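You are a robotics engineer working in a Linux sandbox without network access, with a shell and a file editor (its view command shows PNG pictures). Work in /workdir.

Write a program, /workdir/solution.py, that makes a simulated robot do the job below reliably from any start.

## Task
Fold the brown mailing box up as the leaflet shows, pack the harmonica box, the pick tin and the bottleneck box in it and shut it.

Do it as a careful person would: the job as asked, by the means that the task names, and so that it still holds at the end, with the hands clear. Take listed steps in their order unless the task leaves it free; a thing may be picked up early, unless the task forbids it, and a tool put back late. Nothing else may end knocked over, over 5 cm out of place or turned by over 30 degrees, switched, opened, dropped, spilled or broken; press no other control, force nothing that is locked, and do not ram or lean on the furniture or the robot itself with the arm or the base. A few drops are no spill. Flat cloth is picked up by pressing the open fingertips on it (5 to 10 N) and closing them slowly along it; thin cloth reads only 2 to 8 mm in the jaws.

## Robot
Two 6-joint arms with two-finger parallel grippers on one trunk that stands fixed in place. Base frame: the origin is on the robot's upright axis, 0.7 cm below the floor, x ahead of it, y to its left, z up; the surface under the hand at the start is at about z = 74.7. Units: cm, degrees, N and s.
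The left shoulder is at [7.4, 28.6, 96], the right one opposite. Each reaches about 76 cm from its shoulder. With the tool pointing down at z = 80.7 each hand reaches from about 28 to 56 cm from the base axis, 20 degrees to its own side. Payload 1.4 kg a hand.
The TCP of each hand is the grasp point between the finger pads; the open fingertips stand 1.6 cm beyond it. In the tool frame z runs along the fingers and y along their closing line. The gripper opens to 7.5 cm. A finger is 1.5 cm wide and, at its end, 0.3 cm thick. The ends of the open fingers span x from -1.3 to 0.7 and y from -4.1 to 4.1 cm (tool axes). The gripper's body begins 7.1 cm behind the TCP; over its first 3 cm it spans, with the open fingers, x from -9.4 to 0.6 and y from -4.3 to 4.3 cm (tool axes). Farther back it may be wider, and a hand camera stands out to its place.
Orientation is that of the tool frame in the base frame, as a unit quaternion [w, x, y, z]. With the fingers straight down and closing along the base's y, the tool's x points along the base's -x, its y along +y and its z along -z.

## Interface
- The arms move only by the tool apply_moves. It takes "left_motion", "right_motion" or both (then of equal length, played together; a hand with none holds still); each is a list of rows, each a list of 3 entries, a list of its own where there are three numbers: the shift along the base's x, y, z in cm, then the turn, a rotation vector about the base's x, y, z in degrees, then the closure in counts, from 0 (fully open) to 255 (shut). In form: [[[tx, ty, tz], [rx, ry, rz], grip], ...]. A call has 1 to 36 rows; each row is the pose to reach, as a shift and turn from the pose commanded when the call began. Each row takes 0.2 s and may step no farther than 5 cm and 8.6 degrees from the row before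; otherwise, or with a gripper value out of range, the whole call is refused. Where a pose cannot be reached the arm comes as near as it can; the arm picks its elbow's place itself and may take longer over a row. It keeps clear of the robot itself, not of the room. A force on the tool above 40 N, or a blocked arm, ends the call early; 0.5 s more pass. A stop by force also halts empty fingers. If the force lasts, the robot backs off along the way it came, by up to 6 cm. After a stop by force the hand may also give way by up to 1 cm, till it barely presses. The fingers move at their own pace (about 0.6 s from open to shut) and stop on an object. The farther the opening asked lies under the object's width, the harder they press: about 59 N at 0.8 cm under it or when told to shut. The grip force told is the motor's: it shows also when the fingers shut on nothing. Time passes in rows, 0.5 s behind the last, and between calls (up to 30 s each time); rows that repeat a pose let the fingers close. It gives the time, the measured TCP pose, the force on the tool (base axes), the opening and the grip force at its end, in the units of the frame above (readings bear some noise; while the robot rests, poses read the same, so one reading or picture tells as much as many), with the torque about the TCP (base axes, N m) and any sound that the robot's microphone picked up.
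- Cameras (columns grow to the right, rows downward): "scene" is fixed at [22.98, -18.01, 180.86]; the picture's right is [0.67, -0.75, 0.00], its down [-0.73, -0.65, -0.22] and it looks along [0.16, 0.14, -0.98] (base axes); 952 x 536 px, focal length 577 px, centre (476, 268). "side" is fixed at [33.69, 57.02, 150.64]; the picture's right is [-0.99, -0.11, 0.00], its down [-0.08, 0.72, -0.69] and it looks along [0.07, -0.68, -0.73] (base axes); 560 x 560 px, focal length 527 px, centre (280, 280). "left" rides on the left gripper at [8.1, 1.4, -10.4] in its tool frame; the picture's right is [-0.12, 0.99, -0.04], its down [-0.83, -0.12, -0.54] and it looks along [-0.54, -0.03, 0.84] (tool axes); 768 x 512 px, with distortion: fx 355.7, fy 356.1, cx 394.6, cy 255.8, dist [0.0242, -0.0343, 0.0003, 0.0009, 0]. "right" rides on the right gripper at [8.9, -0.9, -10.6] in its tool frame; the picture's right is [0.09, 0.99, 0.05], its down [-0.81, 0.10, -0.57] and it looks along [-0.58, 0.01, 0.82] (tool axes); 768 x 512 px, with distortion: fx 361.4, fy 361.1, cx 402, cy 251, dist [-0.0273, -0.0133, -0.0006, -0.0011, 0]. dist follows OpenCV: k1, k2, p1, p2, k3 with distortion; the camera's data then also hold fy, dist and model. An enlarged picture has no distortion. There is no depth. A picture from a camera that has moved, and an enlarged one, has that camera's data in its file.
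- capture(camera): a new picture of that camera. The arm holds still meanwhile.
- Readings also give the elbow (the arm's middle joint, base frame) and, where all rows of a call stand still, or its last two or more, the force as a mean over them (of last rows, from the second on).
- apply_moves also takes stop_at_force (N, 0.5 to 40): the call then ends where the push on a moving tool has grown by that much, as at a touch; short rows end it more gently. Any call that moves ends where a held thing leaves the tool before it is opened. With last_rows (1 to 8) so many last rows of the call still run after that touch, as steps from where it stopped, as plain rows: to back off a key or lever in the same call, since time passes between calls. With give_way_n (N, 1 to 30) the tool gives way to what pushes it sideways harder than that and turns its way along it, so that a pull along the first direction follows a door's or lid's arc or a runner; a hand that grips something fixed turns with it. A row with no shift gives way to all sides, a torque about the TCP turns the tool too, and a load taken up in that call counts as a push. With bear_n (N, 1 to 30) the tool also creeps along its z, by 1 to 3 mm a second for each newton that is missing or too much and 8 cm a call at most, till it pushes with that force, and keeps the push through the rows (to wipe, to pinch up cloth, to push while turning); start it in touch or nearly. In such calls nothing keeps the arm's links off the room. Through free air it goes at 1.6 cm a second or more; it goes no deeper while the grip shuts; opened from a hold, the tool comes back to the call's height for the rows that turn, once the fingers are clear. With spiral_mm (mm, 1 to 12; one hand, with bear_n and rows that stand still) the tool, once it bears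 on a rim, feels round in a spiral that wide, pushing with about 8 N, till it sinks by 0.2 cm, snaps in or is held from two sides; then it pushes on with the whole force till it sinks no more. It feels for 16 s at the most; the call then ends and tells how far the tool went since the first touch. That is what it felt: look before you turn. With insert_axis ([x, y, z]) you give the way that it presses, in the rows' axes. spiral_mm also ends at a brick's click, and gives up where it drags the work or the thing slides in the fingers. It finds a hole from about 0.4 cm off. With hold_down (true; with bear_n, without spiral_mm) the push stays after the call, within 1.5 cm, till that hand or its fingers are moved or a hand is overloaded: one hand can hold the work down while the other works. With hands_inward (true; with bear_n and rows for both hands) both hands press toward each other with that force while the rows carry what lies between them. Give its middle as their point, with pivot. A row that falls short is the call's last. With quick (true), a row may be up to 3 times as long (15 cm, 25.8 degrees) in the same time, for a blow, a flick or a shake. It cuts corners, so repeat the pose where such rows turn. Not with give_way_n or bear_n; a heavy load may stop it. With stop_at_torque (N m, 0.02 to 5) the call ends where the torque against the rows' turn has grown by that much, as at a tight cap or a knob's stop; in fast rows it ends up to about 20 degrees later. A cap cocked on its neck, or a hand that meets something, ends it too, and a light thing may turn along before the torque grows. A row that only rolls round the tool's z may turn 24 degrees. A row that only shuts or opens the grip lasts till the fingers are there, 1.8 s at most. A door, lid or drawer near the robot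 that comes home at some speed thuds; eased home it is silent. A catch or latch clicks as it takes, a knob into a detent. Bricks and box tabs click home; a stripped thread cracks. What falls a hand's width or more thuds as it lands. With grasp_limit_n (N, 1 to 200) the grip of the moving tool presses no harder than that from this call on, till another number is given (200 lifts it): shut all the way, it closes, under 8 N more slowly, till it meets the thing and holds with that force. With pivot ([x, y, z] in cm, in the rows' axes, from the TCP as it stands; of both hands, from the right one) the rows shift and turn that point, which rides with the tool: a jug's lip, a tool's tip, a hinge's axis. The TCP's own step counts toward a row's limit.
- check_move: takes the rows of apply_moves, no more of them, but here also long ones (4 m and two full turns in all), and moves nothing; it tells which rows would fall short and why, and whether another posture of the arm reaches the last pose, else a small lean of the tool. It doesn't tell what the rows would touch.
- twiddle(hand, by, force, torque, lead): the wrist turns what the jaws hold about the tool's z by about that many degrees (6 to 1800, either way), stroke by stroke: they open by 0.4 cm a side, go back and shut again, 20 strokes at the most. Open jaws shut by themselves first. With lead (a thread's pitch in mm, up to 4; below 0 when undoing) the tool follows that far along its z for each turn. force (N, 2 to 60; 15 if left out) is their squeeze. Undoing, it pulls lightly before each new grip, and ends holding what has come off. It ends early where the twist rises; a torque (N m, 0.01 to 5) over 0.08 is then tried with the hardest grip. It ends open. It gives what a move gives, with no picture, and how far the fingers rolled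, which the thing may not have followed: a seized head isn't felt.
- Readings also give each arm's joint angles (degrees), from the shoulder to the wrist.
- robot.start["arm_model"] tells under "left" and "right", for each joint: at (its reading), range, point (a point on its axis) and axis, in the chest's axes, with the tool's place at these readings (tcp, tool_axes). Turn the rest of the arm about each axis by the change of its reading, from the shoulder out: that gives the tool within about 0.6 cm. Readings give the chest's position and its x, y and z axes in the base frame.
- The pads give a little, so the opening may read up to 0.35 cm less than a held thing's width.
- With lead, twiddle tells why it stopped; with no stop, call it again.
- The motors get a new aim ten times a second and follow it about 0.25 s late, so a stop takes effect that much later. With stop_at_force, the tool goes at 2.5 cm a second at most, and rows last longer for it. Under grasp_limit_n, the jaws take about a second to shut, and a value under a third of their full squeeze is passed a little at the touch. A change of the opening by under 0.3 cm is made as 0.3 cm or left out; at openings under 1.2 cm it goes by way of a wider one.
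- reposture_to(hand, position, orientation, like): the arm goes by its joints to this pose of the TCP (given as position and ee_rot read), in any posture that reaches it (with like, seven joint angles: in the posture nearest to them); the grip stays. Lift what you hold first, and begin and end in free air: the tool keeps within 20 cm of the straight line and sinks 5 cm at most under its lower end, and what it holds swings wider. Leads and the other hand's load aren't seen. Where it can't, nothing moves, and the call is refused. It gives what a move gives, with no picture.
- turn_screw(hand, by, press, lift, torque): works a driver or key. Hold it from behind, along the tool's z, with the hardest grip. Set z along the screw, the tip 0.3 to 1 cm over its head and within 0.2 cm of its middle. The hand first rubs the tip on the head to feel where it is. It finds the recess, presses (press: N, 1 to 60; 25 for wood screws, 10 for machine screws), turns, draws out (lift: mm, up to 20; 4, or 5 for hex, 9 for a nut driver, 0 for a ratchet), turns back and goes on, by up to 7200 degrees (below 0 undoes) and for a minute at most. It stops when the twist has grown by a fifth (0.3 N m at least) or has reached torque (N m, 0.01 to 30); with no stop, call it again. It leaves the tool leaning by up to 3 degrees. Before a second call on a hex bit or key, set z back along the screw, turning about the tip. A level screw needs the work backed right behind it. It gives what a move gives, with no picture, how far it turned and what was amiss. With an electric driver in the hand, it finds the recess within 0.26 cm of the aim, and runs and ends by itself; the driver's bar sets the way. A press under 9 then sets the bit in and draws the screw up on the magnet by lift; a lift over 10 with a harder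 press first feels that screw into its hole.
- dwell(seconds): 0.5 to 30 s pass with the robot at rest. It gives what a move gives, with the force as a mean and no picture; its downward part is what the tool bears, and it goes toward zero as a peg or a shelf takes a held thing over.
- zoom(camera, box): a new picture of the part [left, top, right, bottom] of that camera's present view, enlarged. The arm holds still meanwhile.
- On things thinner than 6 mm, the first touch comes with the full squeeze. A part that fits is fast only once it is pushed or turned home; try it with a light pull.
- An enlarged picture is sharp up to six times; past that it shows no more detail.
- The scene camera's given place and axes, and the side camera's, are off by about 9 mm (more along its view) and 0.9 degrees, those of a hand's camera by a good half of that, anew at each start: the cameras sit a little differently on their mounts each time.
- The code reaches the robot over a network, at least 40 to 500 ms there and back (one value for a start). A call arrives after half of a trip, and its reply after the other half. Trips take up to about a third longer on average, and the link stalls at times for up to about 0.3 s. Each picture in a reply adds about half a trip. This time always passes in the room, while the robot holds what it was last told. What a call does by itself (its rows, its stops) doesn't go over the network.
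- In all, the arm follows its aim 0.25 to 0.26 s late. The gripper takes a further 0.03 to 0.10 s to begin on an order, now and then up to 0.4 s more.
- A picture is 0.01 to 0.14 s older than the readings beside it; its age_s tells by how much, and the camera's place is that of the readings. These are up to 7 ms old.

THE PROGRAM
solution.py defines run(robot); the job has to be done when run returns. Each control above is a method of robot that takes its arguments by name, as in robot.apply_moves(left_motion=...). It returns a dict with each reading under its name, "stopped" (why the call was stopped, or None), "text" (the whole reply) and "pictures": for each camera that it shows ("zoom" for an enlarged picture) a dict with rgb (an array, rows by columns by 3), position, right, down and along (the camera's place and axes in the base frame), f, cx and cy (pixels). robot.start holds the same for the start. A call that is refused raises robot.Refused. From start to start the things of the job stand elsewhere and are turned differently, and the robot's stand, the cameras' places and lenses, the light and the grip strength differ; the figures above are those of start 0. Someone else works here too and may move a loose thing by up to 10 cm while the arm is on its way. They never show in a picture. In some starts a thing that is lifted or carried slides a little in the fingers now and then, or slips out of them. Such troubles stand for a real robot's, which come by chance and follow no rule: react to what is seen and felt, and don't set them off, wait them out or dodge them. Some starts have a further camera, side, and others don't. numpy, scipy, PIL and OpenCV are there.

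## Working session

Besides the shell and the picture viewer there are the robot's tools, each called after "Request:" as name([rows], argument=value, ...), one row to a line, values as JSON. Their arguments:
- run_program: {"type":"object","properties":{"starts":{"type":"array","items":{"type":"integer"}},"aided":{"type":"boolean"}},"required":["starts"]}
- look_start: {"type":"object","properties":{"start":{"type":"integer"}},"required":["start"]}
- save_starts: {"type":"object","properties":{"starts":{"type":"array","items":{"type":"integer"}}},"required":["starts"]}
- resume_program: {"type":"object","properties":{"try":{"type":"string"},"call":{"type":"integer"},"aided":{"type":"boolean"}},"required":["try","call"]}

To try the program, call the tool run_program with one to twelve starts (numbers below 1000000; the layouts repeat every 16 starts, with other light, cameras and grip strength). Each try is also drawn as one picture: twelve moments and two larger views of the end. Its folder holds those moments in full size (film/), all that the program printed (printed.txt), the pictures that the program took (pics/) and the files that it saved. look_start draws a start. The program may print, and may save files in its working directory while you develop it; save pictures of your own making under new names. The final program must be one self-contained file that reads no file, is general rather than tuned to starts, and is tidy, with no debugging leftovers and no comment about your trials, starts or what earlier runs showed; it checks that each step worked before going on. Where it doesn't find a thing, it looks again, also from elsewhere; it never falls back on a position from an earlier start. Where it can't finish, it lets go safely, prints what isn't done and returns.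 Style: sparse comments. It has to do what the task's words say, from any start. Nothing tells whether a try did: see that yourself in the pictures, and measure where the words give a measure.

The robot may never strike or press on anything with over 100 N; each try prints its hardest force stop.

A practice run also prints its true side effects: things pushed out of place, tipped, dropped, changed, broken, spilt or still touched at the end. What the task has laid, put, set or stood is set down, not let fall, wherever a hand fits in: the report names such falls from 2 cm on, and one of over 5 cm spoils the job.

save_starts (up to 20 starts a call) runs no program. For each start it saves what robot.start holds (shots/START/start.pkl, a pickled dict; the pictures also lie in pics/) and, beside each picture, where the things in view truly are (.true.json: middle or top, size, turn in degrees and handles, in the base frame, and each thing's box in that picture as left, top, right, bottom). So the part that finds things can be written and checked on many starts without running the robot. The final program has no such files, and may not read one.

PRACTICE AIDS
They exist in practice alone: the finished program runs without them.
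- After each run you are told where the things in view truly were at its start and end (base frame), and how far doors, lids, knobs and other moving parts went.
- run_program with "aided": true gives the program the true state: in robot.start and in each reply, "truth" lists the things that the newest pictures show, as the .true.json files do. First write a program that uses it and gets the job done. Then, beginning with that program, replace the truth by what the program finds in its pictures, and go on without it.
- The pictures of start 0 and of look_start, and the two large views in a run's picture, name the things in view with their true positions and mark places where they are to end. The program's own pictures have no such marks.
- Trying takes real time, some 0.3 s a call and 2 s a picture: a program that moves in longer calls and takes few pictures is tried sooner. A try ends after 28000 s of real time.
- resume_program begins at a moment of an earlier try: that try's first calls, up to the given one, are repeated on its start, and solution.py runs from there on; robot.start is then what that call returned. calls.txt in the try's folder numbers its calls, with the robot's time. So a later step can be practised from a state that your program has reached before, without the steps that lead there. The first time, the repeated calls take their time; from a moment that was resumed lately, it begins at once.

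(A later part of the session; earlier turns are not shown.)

```bash
cd /workdir && cat src/rig.py src/devrig.py
```

```text
# ---------------------------------------------------------------- the robot

def find_fingertip(view, tip, R, y):
    """The picture point of the fingertip's corner that is expected at `y` along the closing line, or None."""
    centre = view.project(tip + R @ V(0.55, y, 0))
    up = unit(centre - view.project(tip + R @ V(0.6, y + 0.05 * np.sign(y), -1)))
    right, k, step = V(-up[1], up[0]), view.f[0] / np.linalg.norm(tip - view.p), 0.02
    a, b = np.arange(-1.8, 1.8, step), np.arange(1.8, -3, -step)
    red = view.sample(view.rgb, centre + k * (a[None, :, None] * right + b[:, None, None] * up)).max(2)
    dark = cv2.threshold(red, 0, 1, cv2.THRESH_BINARY_INV + cv2.THRESH_OTSU)[1]
    dark = cv2.morphologyEx(dark, cv2.MORPH_OPEN, np.ones((11, 7), np.uint8))
    count, labels, stats, _ = cv2.connectedComponentsWithStats(dark)
    if count < 2:
        return None
    i = 1 + np.argmax(stats[1:, cv2.CC_STAT_AREA])
    finger, top = labels == i, stats[i, cv2.CC_STAT_TOP]
    if not 3 < top < len(b) - 55 or finger[top + 10].sum() * step > 0.75 or finger[top + 50].sum() * step > 1.6:
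        return None
    return centre + k * ((a[0] + np.flatnonzero(finger[top + 4]).mean() * step) * right + (b[top] + step / 2) * up)


class Rig:
    def __init__(self, robot):
        self.robot = robot
        self.left, self.right = self.arms = [Arm(name, robot.start) for name in ('left', 'right')]
        self.fixed = {name: View(pic) for name, pic in robot.start['pictures'].items() if name in ('scene', 'side')}
        self.belief = Belief()
        for arm in self.arms:
            arm.error = self.belief.x[self.belief.part[arm.name + ' arm']]

    @property
    def box(self):
        return self.belief.box

    def other(self, arm):
        return self.right if arm is self.left else self.left

    def call(self, control, **arguments):
        reply = getattr(self.robot, control)(**arguments)
        if 'left_position' in reply:
            for arm in self.arms:
                arm.read(reply)
        return reply

    def move(self, arm, path, step=3.0, turn=7.0, rest=0, **options):
        """Takes a hand through waypoints (pose, opening, push); what is left out or None stays."""
        now, rows = (arm.aim, arm.wanted_opening, arm.push), []
        for waypoint in path:
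            goal = [old if new is None else new for new, old in itertools.zip_longest(waypoint, now)]
            shift = between(now[0], goal[0])
            asked = between(*(Posture(arm.side, T).pushing(push) for T, _, push in (now, goal)))
            count = int(max(norm(shift[3:]) / step, norm(shift[:3]) / turn, norm(asked[3:]) / 4.4, norm(asked[:3]) / 8,
                            norm((goal[2] - now[2])[:3]) / 4, 0.1) + 0.99)
            for u in np.arange(1, count + 1) / count:
                push = now[2] + (goal[2] - now[2]) * u
                rows.append((arm.as_read(nudged(now[0], shift * u), push), goal[1], push))
            now = goal
        rows += rows[-1:] * rest
        return all(self.play(arm, rows[i:i + 36], options) for i in range(0, len(rows), 36))

    def play(self, arm, rows, options):
        poses = [Posture(arm.side, T).pushing(push) for T, _, push in rows]
        motion = [[((T - arm.sent) @ V(*-TIP, 1))[:3].tolist(), rotvec((T @ inv(arm.sent))[:3, :3]).tolist(),
                   int(np.clip(round(255 * (1 - row[1] / FULL_OPENING)), 0, 255))] for T, row in zip(poses, rows)]
        reply = self.call('apply_moves', **{arm.name + '_motion': motion}, **options)
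        short = re.search(r'row (\d+):.*?short by ([\d.]+) cm and ([\d.]+)', reply['text'])
        before, last = arm.sent, int(short.group(1)) - 1 if short else -1
        (arm.wanted, arm.wanted_opening, arm.push), arm.sent = rows[last], poses[last]
        if reply['stopped']:
            arm.wanted, arm.sent, arm.push = arm.reading, arm.reading, NO_PUSH
        elif short:
            back = between(poses[last], ([before] + poses)[last])
            back *= min(1, (float(short.group(2)) + float(short.group(3)) / 5) / (norm(back[3:]) + norm(back[:3]) / 5 + 0.01))
            arm.wanted, arm.sent = nudged(arm.wanted, back), nudged(arm.sent, back)
        arm.astray |= bool(short or reply['stopped'])
        return not (short or reply['stopped'])

    def go(self, arm, T=None, opening=None, push=None, **options):
        return self.move(arm, [(T, opening, push)], **options)

    def regain(self, arm):
        """After a stop the commanded pose is only roughly known; in free air this sets it anew."""
        if arm.astray:
            p, R = split(arm.sent @ pose(-TIP))
            try:
                self.call('reposture_to', hand=arm.name, position=p.tolist(), orientation=np.roll(Rotation.from_matrix(R).as_quat(), 1).tolist())
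                arm.astray = False
            except self.robot.Refused as e:
                self.log('regain refused',e)

    def home_in(self, arm, T, within=0.15, tries=2):
        """Makes up for the joints' friction till the hand is where it should be."""
        for _ in range(tries):
            miss = T[:3, 3] - arm.tip
            if norm(miss) > within:
                self.go(arm, pose(miss * min(1, 1.5 / norm(miss))) @ arm.aim)

    def view(self, camera, centre=None, size=None):
        """A new picture, enlarged to `size` cm around `centre` if that is given, placed by the present estimate."""
        arm = {'left': self.left, 'right': self.right}.get(camera)
        if centre is None:
            view = View(self.call('capture', camera=camera)['pictures'][camera])
        else:
            whole = self.view(camera) if arm else self.fixed[camera]
            if not arm:
                whole.place(self.belief.x[self.belief.part[camera]].copy())
            half = min(whole.f[0] * size / 2 / np.linalg.norm(centre - whole.p), whole.h / 2 - 1)
            middle = np.clip(whole.project(centre), half, V(whole.w, whole.h) - half)
            part = [int(v) for v in (*(middle - half), *(middle + half))]
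            view = View(self.call('zoom', camera=camera, box=part)['pictures']['zoom'])
        return self.placed(view, camera)

    def placed(self, view, camera):
        arm = {'left': self.left, 'right': self.right}.get(camera)
        part = self.belief.part
        view.terms = np.zeros((6, len(self.belief.x)))
        if arm:
            posture = Posture(arm.side, arm.reading)
            J = posture.joint_effects() * JOINT_SCATTER
            view.pivot, view.scatter = posture.tip, J @ J.T + np.diag(np.repeat([0.1, 0.04], 3) ** 2)
            view.terms[:, part[camera + ' arm']] = posture.error_terms(arm.push)
            view.terms[:, part[camera]] = np.kron(np.eye(2), posture.R)
        else:
            view.terms[:, part[camera]] = np.eye(6)
            view.scatter = np.diag(np.repeat([0.015, 0.03], 3) ** 2)
        view.place(view.terms @ self.belief.x)
        for each in self.arms:
            T = each.pose
            for piece in hand_pieces(each.opening, each.camera)[:6 if each is arm else None]:
                view.hide(moved(T, piece), 0.25 if each is arm else 0.6)
            for a, b, radius in Posture(each.side, T).links() if each is not arm else []:
                view.hide(np.linspace(a, b, 6), radius + 0.5)
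        return view

    def look(self, camera, guesses=(), centre=None, size=None):
        self.last_view = self.view(camera, centre, size)
        return self.belief.absorb(self.last_view, guesses)

    def sight_fingers(self, arm):
        """Learns from the fingertips in a hand's picture how its camera sits on the hand."""
        view = self.view(arm.name, arm.tip, 10)
        view.place(np.zeros(6))
        ys = [0.0] if arm.opening < 0.3 else [s * (arm.opening / 2 + 0.12) for s in (1, -1)]
        tip, R = split(arm.reading)
        found = [find_fingertip(view, tip, R, y) for y in ys]
        if any(uv is None for uv in found):
            return False
        corners = moved(arm.reading, np.array([(0.55, y, 0) for y in ys]))
        expected = view.project(corners)
        A = np.zeros((expected.size, len(self.belief.x)))
        for j, nudge in enumerate(np.kron(np.eye(2), R).T):
            view.place(0.05 * nudge)
            A[:, self.belief.part[arm.name].start + j] = (view.project(corners) - expected).ravel() / 0.05
        self.belief.measure(A, (np.array(found) - expected).ravel(), 0.003 * view.f[0])
        return True


import pickle, time, base64, zlib
np.set_printoptions(suppress=True, precision=2, linewidth=220)
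TR={'left side':'side-','right side':'side+','left front ear':'front ear-','right front ear':'front ear+','left back ear':'back ear-','right back ear':'back ear+','front wall':'front','wall top':'top','inner wall':'inner','back wall':'back','lid':'lid','left lid wing':'wing-','right lid wing':'wing+','lid flap':'flap'}
AB={'side-':'S-','side+':'S+','front ear-':'FE-','front ear+':'FE+','back ear-':'BE-','back ear+':'BE+','front':'F','top':'T','inner':'I','back':'B','lid':'L','wing-':'W-','wing+':'W+','flap':'FL'}
def truebox(T):
    b=T['base']; B=Box(x=b['centre'][0],y=b['centre'][1],z=(b['centre'][2]+sum(b['foot_top_z']))/3-0.15,yaw=b['yaw'])
    for k,v in TR.items():
        if k in T: B[v]=T[k]['now']
    return B
def draw(view,box,col=(0,255,0),im=None,r=20):
    if im is None: im=view.rgb[:,:,::-1].copy()
    k,P,*_=box.edges(view.p); UV=view.project(P)
    for kk,uv,ok in zip(k,UV,view.shows(UV)):
        if ok: cv2.circle(im,(int(uv[0]*16),int(uv[1]*16)),r,col if not EDGE_CREASE[kk] else (255,128,0),-1,cv2.LINE_AA,4)
    return im
SAVED=None
class Dev:
    verbose=False
    def __init__(self, robot):
        self.truth={}; self.n=0; self.shots=[]; self.t=0; self.tag=''; self.fresh=set()
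        if SAVED is None:
            super().__init__(robot)
        else:
            d=pickle.loads(zlib.decompress(base64.b64decode(SAVED)))
            def make(cls,v):
                o=cls.__new__(cls); o.__dict__.update(v); return o
            self.robot=robot; self.belief=make(Belief,d.pop('belief'))
            self.left,self.right=self.arms=[make(Arm,a) for a in d.pop('arms')]
            self.fixed={k:make(View,v) for k,v in d.pop('fixed').items()}
            self.__dict__.update(d)
            for a in self.arms:
                a.__dict__.setdefault('astray',True); a.error=self.belief.x[self.belief.part[a.name+' arm']]
        self.take(robot.start)
    def mark(self,name):
        self.call('dwell',seconds=0.5)
        d={k:v for k,v in self.__dict__.items() if k not in('robot','left','right','shots','last_view','reply')}
        d['belief']=self.belief.__dict__; d['arms']=[a.__dict__ for a in self.arms]
        d['fixed']={k:{a:b for a,b in v.__dict__.items() if a not in('rgb','tones','free')} for k,v in self.fixed.items()}
        open('mark_%s.txt'%name,'w').write(base64.b64encode(zlib.compress(pickle.dumps(d))).decode())
        self.log('MARK',name,self.n)
    def log(self,*a):
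        with open('log.txt','a') as f: print(*a,file=f)
    def take(self,r):
        self.t=r.get('t',self.t); self.reply=r; self.fresh=set()
        for t in r.get('truth') or []:
            k=t['name'].replace('brown mailing box','').strip() or 'base'; self.truth[k]=t; self.fresh.add(TR.get(k,k))
    def call(self,control,**kw):
        self.n+=1
        r=super().call(control,**kw); self.take(r)
        if control not in('zoom','capture','check_move'):
            extra=[l for l in r['text'].split('\n') if not re.match(r'(stops so|t:|left_|right_|chest|left joints|right joints)',l)]
            if extra: self.log('   !! [%d]'%self.n,re.sub(r'\(the readings.*|out of reach, app.*?can:','',' / '.join(extra)))
        return r
    def play(self,arm,rows,options):
        ok=super().play(arm,rows,options); r=self.reply
        with open('moves.pkl','ab') as f: pickle.dump(dict(n=self.n,ok=ok,side=arm.side,sent=arm.sent,rows=rows,read=arm.reading,F=r[arm.name+'_contact_force'],Fm=arm.force,M=r[arm.name+'_moment'],tag=self.tag,w=arm.opening),f)
        if self.verbose: self.state('')
        return ok
    def keep(self,view,cam,box=None):
        name='v%04d'%self.n
        cv2.imwrite(name+'.jpg',view.rgb[:,:,::-1] if box is None else draw(view,box),[1,85])
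        self.shots.append(dict(n=self.n,cam=cam,tag=self.tag))
        pickle.dump(self.shots,open('shots.pkl','wb'))
    def look(self,camera,*a,**kw):
        before=(self.belief.x.copy(),self.belief.C.astype(np.float64))
        fit=super().look(camera,*a,**kw)
        v=self.last_view
        self.keep(v,camera,self.box)
        d={a:b for a,b in v.__dict__.items() if a not in('rgb','tones','free')}
        pickle.dump(dict(view=d,rgb=cv2.imencode('.jpg',v.rgb,[1,97,cv2.IMWRITE_JPEG_SAMPLING_FACTOR,0x111111])[1],free=cv2.imencode('.png',v.free)[1],before=before,truth=self.truth,fresh=self.fresh,a=a,kw=kw,cam=camera,tag=self.tag),open('f%04d.pkl'%self.n,'wb'))
        if fit.support<0.5 or not fit.good: self.log('   [%d] %s %.2f%s'%(self.n,camera,fit.support,'' if fit.good else ' BAD'))
        return fit
    def snap(self,tag=None,cam='scene',size=36,at=(0,0,3)):
        if tag is not None: self.tag=tag
        v=self.view(cam,*((self.box.at(*at),size) if cam in('scene','side') else ()))
        self.keep(v,cam); self.state('snap')
    def state(self,note=''):
        b=self.box; s=''
        if 'base' in self.truth:
            T=truebox(self.truth); tl=self.truth['base']['tilt']
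            s='box %.1f %.1f %.0f%s (%+.1f %+.1f %+.1f %+.0f) '%(T['x'],T['y'],T['yaw'],' TILT%d'%tl if tl else '',b['x']-T['x'],b['y']-T['y'],b['z']-T['z'],wrap(b['yaw']-T['yaw']))
            s+=' '.join('%s=%.0f%s%s'%(AB[k],T[k],'' if k in self.fresh else '?','(%.0f)'%b[k] if abs(b[k]-T[k])>3 and note[1:5]==' sup' else '') for k in AB if abs(T[k])>0.6 or abs(b[k])>3)
        else:
            s='est %.1f %.1f %.2f %.0f '%(b['x'],b['y'],b['z'],b['yaw'])+' '.join('%s=%.0f'%(AB[k],b[k]) for k in AB if abs(b[k])>2)
        f=lambda v,d:'['+' '.join('%.*f'%(d,x) for x in v)+']'
        self.log('[%d] %s %s:'%(self.n,self.tag,note),s,*['| %s%s F%s w%.1f'%(a.name[0].upper(),f((inv(b.T)@a.pose)[:3,3],1),f(a.force@b.T[:3,:3],0),a.opening) for a in self.arms if norm(a.tip-b.at(0,7,0))<30 and a.tip[2]<b['z']+20])
    def adopt(self,keys=None,doubt=1.0):
        T=truebox(self.truth)
        for k in keys or [k for k in NAMES[1:] if k in self.fresh]: self.belief.expect(k,T[k],doubt)
```

```bash
cd /workdir && cat src/plan.py
```

```text
# ---------------------------------------------------------------- planning

TIP_BALLS, FINGER_BALLS = 12, 52
HOLD = force(-12 * EZ)
Stage = collections.namedtuple('Stage', 'T opening angles floor press', defaults=({}, np.eye(4), 0))


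def lean(degrees):
    return turned(-EX, degrees)


def spot(out, up, inward=0.0):
    """A hand's frame beside a crease, with the jaws across it and leaning `inward`."""
    return shifted(0, out, -up) @ lean(inward)


def on_flap(angle, radius):
    """The frame of a hand that holds a flap by its faces, `radius` from the crease."""
    return lean(angle - 90) @ shifted(z=-radius)


def grips(places, tilts, cost):
    """Ways to set the hand in a frame: along its x, tilted about the closing line, either way round."""
    ways = list(itertools.product(places, tilts, (0, 180)))
    return (np.array([shifted(x) @ turned(EY, tilt) @ turned(EZ, flip) for x, tilt, flip in ways]),
            np.array([cost(x, tilt) for x, tilt, _ in ways]))


def pokes():
    """Ways to point shut fingers at a spot from above."""
    tilts = [(0, 0)] + list(itertools.product((20, 38), range(0, 360, 45)))
    Rs = np.array([rot(EZ, way) @ rot(EX, tilt) @ rot(EZ, roll) @ DOWN for tilt, way in tilts for roll in range(0, 360, 45)])
    return pose(R=Rs), 1 + Rs[:, 2, 2]


def gap(balls, others):
    (P, r), (Q, s) = balls, others
    Q, s = Q.reshape(-1, 3), np.broadcast_to(s, Q.shape[:-1]).ravel()
    return ((cdist(P.reshape(-1, 3), Q) - s).min(1).reshape(P.shape[:-1]) - r).min(-1)


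def hand_at(arm, T, opening):
    balls = hand_balls(opening, arm.camera)
    return moved(T, balls[:, :3]), balls[:, 3]


def room(balls, box, floor=None, held=()):
    """How far balls are from the table and the box. In the blank's frame, if the floor's pose in it is given."""
    P, r = balls
    distances = box.distances(P, floor)
    for name in held:
        distances[name][..., :FINGER_BALLS] = np.inf
    least = np.min([*distances.values(), P[..., 2] - (box['z'] if floor is None else 0)], 0)
    return (least - r)[..., TIP_BALLS if held else 0:].min(-1)


class Stroke:
    """A hand's work on the box: its stages in the frame `base`, the grips to choose from and the panels it touches."""

    def __init__(self, base, stages, ways, held, back_off=4.0, steadied=False):
        self.base, self.stages, (self.grips, self.costs) = base, stages, ways
        self.held, self.back_off, self.steadied = held, back_off, steadied
        first = base @ stages[0].T @ self.grips @ shifted(z=-back_off)
        self.poses = np.stack([first] + [stage.floor @ base @ stage.T @ self.grips for stage in stages], 1)
        self.rooms = None

    def room(self, arm, box):
        if self.rooms is None:
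            self.rooms = np.min([room(hand_at(arm, self.poses[:, i], stage.opening), box.but(stage.angles), stage.floor, self.held)
                                 for i, stage in enumerate(self.stages[:1] + self.stages)], 0)
        return 0.5 + self.rooms


class Planner(Rig):
    """Scores are in cm of clearance, or the like of it; 1 is ample and 0 is none."""

    def scores(self, arm, stroke, box):
        poses = box.T @ stroke.poses
        pressed = [arm.ease(Posture(arm.side, poses[:, i]).pushing(force(-stage.press * EZ)))
                   for i, stage in enumerate(stroke.stages, 1) if stage.press]
        return np.min([arm.ease(poses).min(1), np.minimum(stroke.room(arm, box), 1)] + pressed, 0)

    def bulk(self, arm, T=None):
        return arm.bulk(Posture(arm.side, arm.pose if T is None else T))

    def way_cost(self, arm, T):
        return np.abs(Posture(arm.side, T).q - Posture(arm.side, arm.pose).q).max(-1) / 1000

    def choose(self, stroke, box):
        """The best (score, arm, grip, pose of the other hand that steadies the box)."""
        options = []
        for arm in self.arms:
            scores = self.scores(arm, stroke, box)
            costs = stroke.costs + self.way_cost(arm, box.T @ stroke.poses[:, 0])
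            best = [i for i in np.argsort(costs - scores) if scores[i] > 0]
            if not stroke.steadied:
                options += [(scores[i] - costs[i], scores[i], arm, stroke.grips[i], None) for i in best[:1]]
            elif best:
                holds, hold_scores, hold_costs = self.holds(self.other(arm), stroke, box)
                holder = self.bulk(self.other(arm), box.T @ holds)
                for i in best[::len(best) // 20 + 1]:
                    both = np.minimum(np.minimum(hold_scores, scores[i]), (gap(holder, self.bulk(arm, box.T @ stroke.poses[i])) - 2) / 4)
                    j = np.argmax(both - hold_costs - (both <= 0))
                    options.append((both[j] - hold_costs[j] - costs[i], both[j], arm, stroke.grips[i], holds[j]))
        return max([o for o in options if o[1] > 0], key=lambda o: o[0], default=(0, 0, None, None, None))[1:]

    def holds(self, arm, stroke, box):
        """Poses in which shut fingers can press the blank on the table, with their scores and costs."""
        states = [box.but(stage.angles) for stage in stroke.stages[::-2]]
        points = block((-5.5, 0, 5.5), (-5.5, 0, 5.5), [0.3])
        for name, ys in (('lid', (17, 24)), ('inner', (-12, -17.5))):
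            if all(abs(state[n]) < 4 for state in states for n in lineage(name)):
                points += block((-4.5, 4.5), ys, [0.3])
        poses = np.concatenate(np.array([pose(p) for p in points])[:, None] @ pokes()[0])
        scores = np.minimum(arm.ease(Posture(arm.side, box.T @ poses).pushing(HOLD)), arm.ease(box.T @ poses @ shifted(z=-4)))
        keep = np.argsort(-scores)[:max((scores > 0).sum(), 1)]
        poses, scores = poses[keep], np.minimum(scores[keep], 1)
        for state in states:
            scores = np.minimum(scores, room(hand_at(arm, poses, 0), state, np.eye(4), ['floor']) * 1.5)
        stays = np.abs(box.T @ poses - arm.aim).max((1, 2)) < 1
        stays &= self.way_cost(arm, box.T @ poses) < 0.008
        return poses, scores, self.way_cost(arm, box.T @ poses) + 0.5 * (1 + poses[:, 2, 2]) + 0.2 * ~stays

    def route(self, arm, goal, opening, load=None):
        """Poses on a clear way to `goal`, or None. `load` is what the hand holds, as balls in its frame."""
        ends, box, rng = np.array([arm.aim, goal]), self.box, np.random.default_rng(0)
        q = Posture(arm.side, ends).q
        shares = np.r_[np.linspace(0, 1, 6, False), np.linspace(1, 2, 28, False), np.linspace(2, 3, 7)]
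        blend = np.maximum(1 - np.abs(shares[:, None] - np.arange(4)), 0)
        for scatter, count in ((0, 1), (12, 6), (30, 12)):
            knots = []
            for height in (0, 7, 12, 18, 26, 34) * count:
                raised = [shifted(z=max(box['z'] + height - T[2, 3], 0)) @ T for T in ends]
                vias = Posture(arm.side, np.array(raised)).q + rng.normal(size=(2, 6)) * scatter * V(1, 0.5, 0.5, 1, 1, 2)
                knots.append([q[0], *np.clip(vias, [-140, -60, 40, -78, -76, -108], [140, 100, 160, 78, 76, 108]), q[1]])
            T = hand_pose(arm.side, blend @ np.array(knots))
            hand, bulk = hand_at(arm, T, max(opening, arm.opening)), self.bulk(arm, T)
            parts = [hand, (bulk[0][..., 4:, :], bulk[1][4:])] + ([(moved(T, load[0]), load[1])] if load else [])
            clear = np.min([np.minimum(room(part, box), self.clear_of_things(part)) for part in parts]
                           + [3 * arm.ease(T), gap(bulk, self.bulk(self.other(arm))) - 1.5], 0)
            turn = np.degrees(norm(np.diff(T[..., :3, :3], axis=1), axis=(2, 3)) / 1.414)
            rows = np.cumsum(np.maximum(norm(np.diff(T[..., :3, 3], axis=1), axis=2) / 3.8, turn / 7.2), 1)
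            rows = np.pad(rows, ((0, 0), (1, 0)))
            needed = np.minimum(np.minimum(clear[:, :1] + 0.5 * rows, clear[:, -1:] + 0.5 * (rows[:, -1:] - rows)) - 0.4, 2.0)
            short = np.maximum(needed - clear, 0).max(1)
            i = np.argmin(rows[:, -1] + 30 * short)
            if short[i] < 0.1 + scatter / 35:
                at = np.interp(steps(0, rows[i, -1], 1), rows[i], shares)[1:-1]
                return [*hand_pose(arm.side, np.maximum(1 - np.abs(at[:, None] - np.arange(4)), 0) @ knots[i]), goal]
        return None

    def travel(self, arm, goal, opening=None, load=None):
        opening = arm.wanted_opening if opening is None else opening
        self.let_up(arm)
        way = self.route(arm, goal, opening, load)
        if way is None or gap(self.bulk(arm, goal), self.bulk(self.other(arm))) < 2:
            self.park(self.other(arm))
            way = self.route(arm, goal, opening, load)
        if way is None or not self.move(arm, [(T, opening) for T in way], step=4.4, turn=8):
            raise Trouble('the %s hand found no clear way' % arm.name)
        self.regain(arm)

    def park(self, arm):
        self.let_up(arm)
        goal = pose((17, 54 * arm.side, 99), rot(EZ, 50 * arm.side) @ DOWN)
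        if norm(goal - arm.aim) > 1:
            self.move(arm, [(T,) for T in self.route(arm, goal, arm.opening) or [arm.aim]], step=4.4, turn=8)

    def let_up(self, arm):
        """Takes a hand off the blank that it has been steadying."""
        if arm.push.any():
            self.move(arm, [(None, None, NO_PUSH), (arm.aim @ shifted(z=-4),)])

    def steady(self, arm, hold):
        T = self.box.T @ hold
        if not (arm.push.any() and self.way_cost(arm, T) < 0.008 and norm(T - arm.aim) < 2):
            self.travel(arm, T @ shifted(z=-4), 0)
            self.move(arm, [(T @ shifted(z=-1),), (T,), (None, None, HOLD)], step=1.5)
```

```bash
cd /workdir && cat src/job.py exp/common.py exp/e10.py mk.py
```

```text
# ---------------------------------------------------------------- folding

WALL = 5.11
KEPT = 0.57
PRESS = 26


class Work:
    """A hand set for a stroke."""

    def __init__(self, rig, stroke, arm, grip):
        self.rig, self.stroke, self.arm, self.grip = rig, stroke, arm, grip

    @property
    def base(self):
        return self.rig.box.T @ self.stroke.base

    def at(self, T):
        return self.base @ T @ self.grip

    @property
    def now(self):
        return inv(self.base) @ self.arm.pose @ inv(self.grip)

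    def push(self, out, up, lever=(0, 0, 0)):
        R = self.base[:3, :3]
        return force(R @ V(0, out, -up), R @ lever)

    def move(self, path, **options):
        return self.rig.move(self.arm, [(None if w[0] is None else self.at(w[0]), *w[1:]) for w in path], **options)

    def go(self, T=None, opening=None, push=None, **options):
        return self.move([(T, opening, push)], **options)

    def leave(self, opening):
        self.go(None, opening, NO_PUSH)
        self.rig.go(self.arm, self.arm.aim @ shifted(z=-self.stroke.back_off), step=2)


class Folder(Planner):
    def begin(self, stroke):
        """Brings a hand before its work, and the other onto the blank if the stroke needs that."""
        score, arm, grip, hold = self.choose(stroke, self.box)
        if arm is None:
            raise Trouble('no hand reaches')
        work, first = Work(self, stroke, arm, grip), stroke.stages[0]
        self.travel(arm, work.at(first.T) @ shifted(z=-stroke.back_off), first.opening)
        if stroke.steadied:
            self.steady(self.other(arm), hold)
        else:
            self.park(self.other(arm))
        self.look(arm.name)
        self.home_in(arm, work.at(first.T) @ shifted(z=-stroke.back_off))
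        return work

    def review(self, arm, expected, slid=0.7, doubt=6):
        """Looks what a stroke has done; it may also have left the creases as they were."""
        before = {name: self.box[name] for name in expected}
        self.belief.loosen(['x', 'y'], slid)
        self.belief.loosen(['yaw'], 3 * slid)
        for name, angle in expected.items():
            self.belief.expect(name, angle, max(doubt, abs(angle - before[name]) / 3))
        for camera in self.fixed:
            self.look(camera, [before, expected], self.box.at(0, 5, 2), 56)
        self.look(arm.name)

    def break_crease(self, name):
        """One fingertip pins the blank while the other catches the flap's edge, and the hand rolls over the first."""
        def rolled(angle, width):
            return spot(reach - width, 0.3, angle) @ shifted(y=width / 2 - angle / 120)
        reach = PANELS[name].reach
        astride = Stage(spot(reach / 2 - 0.4, HALF_CARD, -3), reach + 2.2, press=PRESS)
        work = self.begin(Stroke(self.box.crease(name), [astride, Stage(rolled(32, 6), 6, {name: 38}, press=PRESS)],
                                 grips(range(-6, 7, 2), (-15, -7, 0, 7, 15), lambda x, t: abs(x) / 50 + abs(t) / 40), [name], 1.6))
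        work.move([(astride.T,), (None, None, work.push(0, -PRESS))], step=1)
        work.go(shifted(y=0.2) @ astride.T, reach - 1, rest=1, grasp_limit_n=14)
        width = work.arm.opening
        here = shifted(*(work.now - rolled(0, width))[:2, 3])
        work.move([(here @ rolled(a, width), None, work.push(0, -PRESS, -lean(a)[:3, 1] * width / 2)) for a in steps(0, 34, 6)], rest=3)
        work.leave(FULL_OPENING)
        self.review(work.arm, {name: 12})

    def stand_up(self, name):
        """Shuts the jaws on a raised flap while the hand climbs with its edge."""
        def climbing(angle):
            width = (bite * cosd(angle) + 0.3) / sind(angle)
            return (spot(reach * cosd(angle) - width / 2, reach * sind(angle) - bite), max(width - 0.5, 0) * (width > 1.4),
                    work.push(0, np.interp(angle, [25, 55], [-8, 0])))
        start, reach = self.box[name], PANELS[name].reach
        edge, bite = reach * cosd(start), reach * sind(start) - 0.1
        down = spot(edge + 0.7, 0, -3) @ shifted(y=-3.5)
        work = self.begin(Stroke(self.box.crease(name), [Stage(down, 7, press=8), Stage(spot(0, reach - bite), 6, {name: 90})],
                                 grips(range(-6, 7, 2), range(-30, 31, 10), lambda x, t: abs(x) / 50 + abs(t) / 80), [name], bite + 1.5))
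        work.move([(down, None, work.push(0, -4)), (spot(edge / 2, 0, -3), edge)], step=1)
        work.move([climbing(a) for a in np.geomspace(start + 6, 90, 11)], step=1, rest=6, grasp_limit_n=55)
        work.go(spot(1, reach - bite), 6)
        work.leave(6)
        self.review(work.arm, {name: 46}, 1.5)

    def take_wall(self, work):
        work.go(work.stroke.stages[0].T, step=1.5)
        work.go(on_flap(88, 1.8), 0, grasp_limit_n=55, rest=4)

    def wall_stage(self, name):
        edge = WALL * cosd(self.box[name])
        return Stage(spot(edge / 2, 1.6), abs(edge) + 3)

    def overbend(self, name):
        """Bends a wall well past upright, so that it springs back to about upright."""
        for angle in (145, 135, 125, 115):
            stroke = Stroke(self.box.crease(name), [self.wall_stage(name)] + [Stage(on_flap(a, 2.2), 0.3, {name: a}) for a in (110, angle)],
                            grips(range(-6, 7, 2), range(-30, 31, 10), lambda x, t: abs(x) / 50 + abs(t) / 80), [name], 5)
            if self.choose(stroke, self.box)[0] > 0.2:
                break
        work = self.begin(stroke)
        self.take_wall(work)
        work.move([(on_flap(a, 2.2),) for a in steps(90, angle, 7)])
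        self.call('dwell', seconds=8)
        work.move([(on_flap(a, 2.2),) for a in steps(angle, 90, 7)])
        work.leave(5)
        self.review(work.arm, {name: KEPT * angle})

    def carry(self, goal):
        """Takes the box by a side wall and slides it to the pose `goal`."""
        floor = inv(self.box.T) @ goal
        strokes = [Stroke(self.box.crease(side), [self.wall_stage(side), Stage(on_flap(88, 1.8), 4, {}, floor)],
                          grips(range(-6, 7, 3), range(-40, 41, 10), lambda x, t: abs(x) / 50 + abs(t) / 80), [side], 5)
                   for side in ('side+', 'side-') if self.box[side] > 38]
        work = self.begin(max(strokes, key=lambda s: self.choose(s, self.box)[0]))
        self.take_wall(work)
        target = goal @ work.stroke.base @ on_flap(88, 2.0) @ work.grip
        self.go(work.arm, target, step=1.5, turn=3)
        for key, value in zip(STATE, (*goal[:3, 3], self.box['yaw'] + rotvec(floor[:3, :3])[2])):
            self.belief.x[KEYS.index(key)] = value
        work.leave(5)
        self.review(work.arm, {}, 1.5)

    def fold_ear(self, name, angle):
        side, start = PANELS[name].parent, self.box[name]
        state = {side: min(self.box[side], 84)}
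        base = self.box.but(state).crease(name)
        up = np.sign(base[2, 0])
        stages = [Stage(on_flap(a, 4.3), 3.5 if a == start else 0.3, {name: a, **state}) for a in np.linspace(start, angle, 7)]
        work = self.begin(Stroke(base, stages, grips([0.8 * up], up * np.arange(-135, -44, 15), lambda x, t: abs(abs(t) - 90) / 150),
                                 [name], 4, True))
        work.go(stages[0].T, step=1.5)
        work.go(None, 0, grasp_limit_n=20)
        work.move([(on_flap(a, 4.3),) for a in steps(start, angle, 7)])
        self.call('dwell', seconds=5)
        work.move([(on_flap(a, 4.3),) for a in steps(angle, KEPT * angle, 7)])
        work.leave(3)
        self.review(work.arm, {name: KEPT * angle}, 0.3)

    def rock(self, name, angle):
        """Holds a side wall and rocks the box over a crease, which the table then bends."""
        hinge = PANELS[name].crease

        def floor(a):
            return hinge @ lean(-a) @ inv(hinge)
        strokes = [Stroke(self.box.crease(side), [self.wall_stage(side)] + [Stage(on_flap(88, 1.8), 0.3, {name: a}, floor(a))
                                                  for a in np.linspace(angle / 3, angle, 3)],
                          grips(s * hinge[1, 3] * V(0.55, 0.75), range(-45, 46, 9), lambda x, t: -abs(x) / 20), [side], 5.5)
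                   for s, side in ((1, 'side+'), (-1, 'side-'))]
        work = self.begin(max(strokes, key=lambda s: self.choose(s, self.box)[0]))
        base = work.stroke.base
        self.take_wall(work)
        held = on_flap(88, -work.now[2, 3])
        path = [(inv(base) @ floor(a) @ base @ held, None, work.push(0, -2)) for a in steps(0, angle, 5)]
        work.move(path)
        self.call('dwell', seconds=4)
        work.move(path[::-1])
        work.leave(5)
        self.review(work.arm, {name: 0.45 * angle}, 1.5)

    def roll_front(self):
        """The back of a finger lifts the front wall and tips the inner wall over the ears; the jaws press it home."""
        box = self.box
        base = box.crease('front')

        def stage(front, roll, tilt, bite, opening):
            inner = max(min(roll / 2, max(13, box['inner'])), roll - 85)
            angles = {'front': front, 'top': roll - inner, 'inner': inner}
            edge = inv(base) @ box.but(angles).frames(np.eye(4))['inner'] @ V(0, -19.8, 0, 1)
            along = max(front + roll, 104 + tilt)
            tip = spot(edge[1] - bite * cosd(along), -edge[2] - bite * sind(along), tilt)
            return Stage(tip @ shifted(y=opening / 2 + 0.2 * cosd(roll)), opening, angles)
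        front, roll = box['front'], box['top'] + box['inner']
        rise = [stage(a, roll, (a - 90) * 0.5 - 10, np.interp(a, [50, 90], [2.0, 1.3]), 0) for a in steps(front, 90, 12)]
        over = [stage(np.interp(a, [45, 80, 120], [91, 82, 86]), a, np.interp(a, [0, 60], [-10, 0]), np.interp(a, [40, 100], [1.3, 1.8]),
                      np.interp(a, [0, 60, 105, 150], [0, 6, 6, 3.5])) for a in steps(roll + 10, 150, 12)]
        start = Stage(shifted(y=1.2) @ rise[0].T, 0, rise[0].angles)
        shut = Stage(spot(-0.33, 1.8), 1, dict(front=90, top=90, inner=90))
        work = self.begin(Stroke(base, [start] + rise[1::2] + over[::2] + [shut],
                                 grips((-1.5, 0, 1.5), range(-40, 41, 10), lambda x, t: abs(x) / 20 + abs(t) / 100),
                                 ['front', 'top', 'inner'], 4, True))
        work.go(start.T)
        work.move([(s.T, 0, work.push(-2 * sind(s.angles['front']), 2 * cosd(s.angles['front']))) for s in rise], step=1.2)
        for s in over:
            a = s.angles['top'] + s.angles['inner']
            work.go(s.T, s.opening, work.push(np.interp(a, [20, 80], [-4, 2]), np.interp(a, [0, 80], [0, -7])), step=1.2)
        self.snap()
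        work.go(spot(-0.8, 2.2), 2.2, work.push(0, -2), grasp_limit_n=25)
        work.go(shut.T, 0, NO_PUSH, rest=5)
        self.snap()
        work.leave(4)
        self.review(work.arm, {n: 90 for n in ('front', 'top', 'inner', 'side+', 'side-', 'front ear+', 'front ear-')}, 0.5)
class G(Dev,Folder):
    def clear_of_things(self,balls): return 9+0*balls[0][...,0,0]
    def choose(self,stroke,box):
        t=time.time(); r=super().choose(stroke,box)
        self.log('  choose %.2f'%r[0],r[1] and '%s x%.0f t%.0f'%(r[1].name,r[2][0,3],atand(r[2][0,2],r[2][2,2])),'' if r[3] is None else (r[3][:2,3],r[3][:3,2]),'%.1fs'%(time.time()-t))
        return r
    def review(self,*a,**k):
        v=self.verbose; self.verbose=False
        super().review(*a,**k); self.verbose=v; self.state('R sup')
        T=truebox(self.truth); b=self.box
        bad=[k for k in KEYS if (k in self.fresh or k in STATE) and abs(wrap(T[k]-b[k]))>(1 if k in 'xyz' else 5)]
        if bad: self.log('  ADOPT',bad); self.adopt(bad,0.3)
    def regain(self,arm):
        if arm.astray:
            m=between(arm.sent,arm.reading); t=self.t; super().regain(arm); self.log('  regain',m,between(arm.sent,arm.reading),self.t-t)
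    def travel(self,*a,**k):
        v=self.verbose; self.verbose=False
        super().travel(*a,**k); self.verbose=v
    def home_in(self,*a,**k):
        v=self.verbose; self.verbose=False
        super().home_in(*a,**k); self.verbose=v
def boot(g):
    T=truebox(g.truth); L,R=g.arms
    for k,d in (('x',.05),('y',.05),('z',.05),('yaw',.5)): g.belief.expect(k,T[k],d)
    b=g.box; c=b.at(0,3,0)
    for a in (R,L):
        g.park(g.other(a))
        head=unit((c-V(6,30*a.side,0))*[1,1,0])
        for i,(t,yaw,h) in enumerate(((0.3,0,12),(0.3,60,9),(0.7,-50,6))):
            P=pose(c+EZ*h,frame(head*t-EZ,rot(EZ,yaw)@-head))
            while Posture(a.side,P).margin()<6: P=pose(-head)@P
            g.travel(a,P,7.5 if i==0 else 0); g.tag='cal'
            if i<2: g.sight_fingers(a) or g.log('no fingers')
            g.look(a.name)
    for cam in g.fixed: g.look(cam,centre=c,size=56)
    g.mark('boot')
def run(robot):
    g=G(robot)
    if STAGE is None: boot(g)
    try: job(g)
    except Trouble as e: g.log('TROUBLE',e)
def job(g):
    home=lambda: pose((38,5,g.box['z']),rot(EZ,178))
    if STAGE in (None,'boot'):
      for n in ('side+','side-'):
        g.tag='break'
        for _ in range(2):
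            if g.box[n]<7: g.break_crease(n)
        if g.box[n]<7: return
        g.tag='stand'; g.verbose=False
        for _ in range(2):
            if g.box[n]<38: g.stand_up(n)
        g.tag='over'; g.overbend(n)
        g.tag='carry'
        if norm((g.box.T-home())[:3,3])>2: g.carry(home())
      g.mark('sides')
    if STAGE in (None,'boot','sides'):
      if norm((g.box.T-home())[:3,3])>2: g.carry(home())
      for n in ('front ear+','front ear-','back ear+','back ear-'):
        g.tag=n; g.fold_ear(n,140)
      g.mark('ears')
    g.verbose=True
    if STAGE in (None,'boot','sides','ears'):
      g.tag='rock'; g.rock('front',55); g.mark('rocked')
    g.tag='roll'; g.roll_front(); g.mark('rolled')
import sys,glob,os,re,py_compile
args=sys.argv[1:]; mark=None
if '-m' in args:
    i=args.index('-m'); mark=args[i+1]; del args[i:i+2]
parts=['base','model','arm','view','belief','rig']+[p for p in ('plan','find','job') if os.path.exists(f'/workdir/src/{p}.py')]+['devrig']
s=''.join(open(f'/workdir/src/{p}.py').read() for p in parts)
if mark:
    run,name=mark.split(':'); d=glob.glob(f'/workdir/runs/{run}*')[0]
    s+='SAVED=%r\nSTAGE=%r\n'%(open(f'{d}/mark_{name}.txt').read(),name)
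    print(d,re.search(r'MARK %s (\d+)'%name,open(d+'/log.txt').read()).group(0))
else: s+='STAGE=None\n'
for a in args: s+=open(a).read() if os.path.exists(a) else a+'\n'
open('/workdir/solution.py','w').write(s); py_compile.compile('/workdir/solution.py',doraise=True)
```

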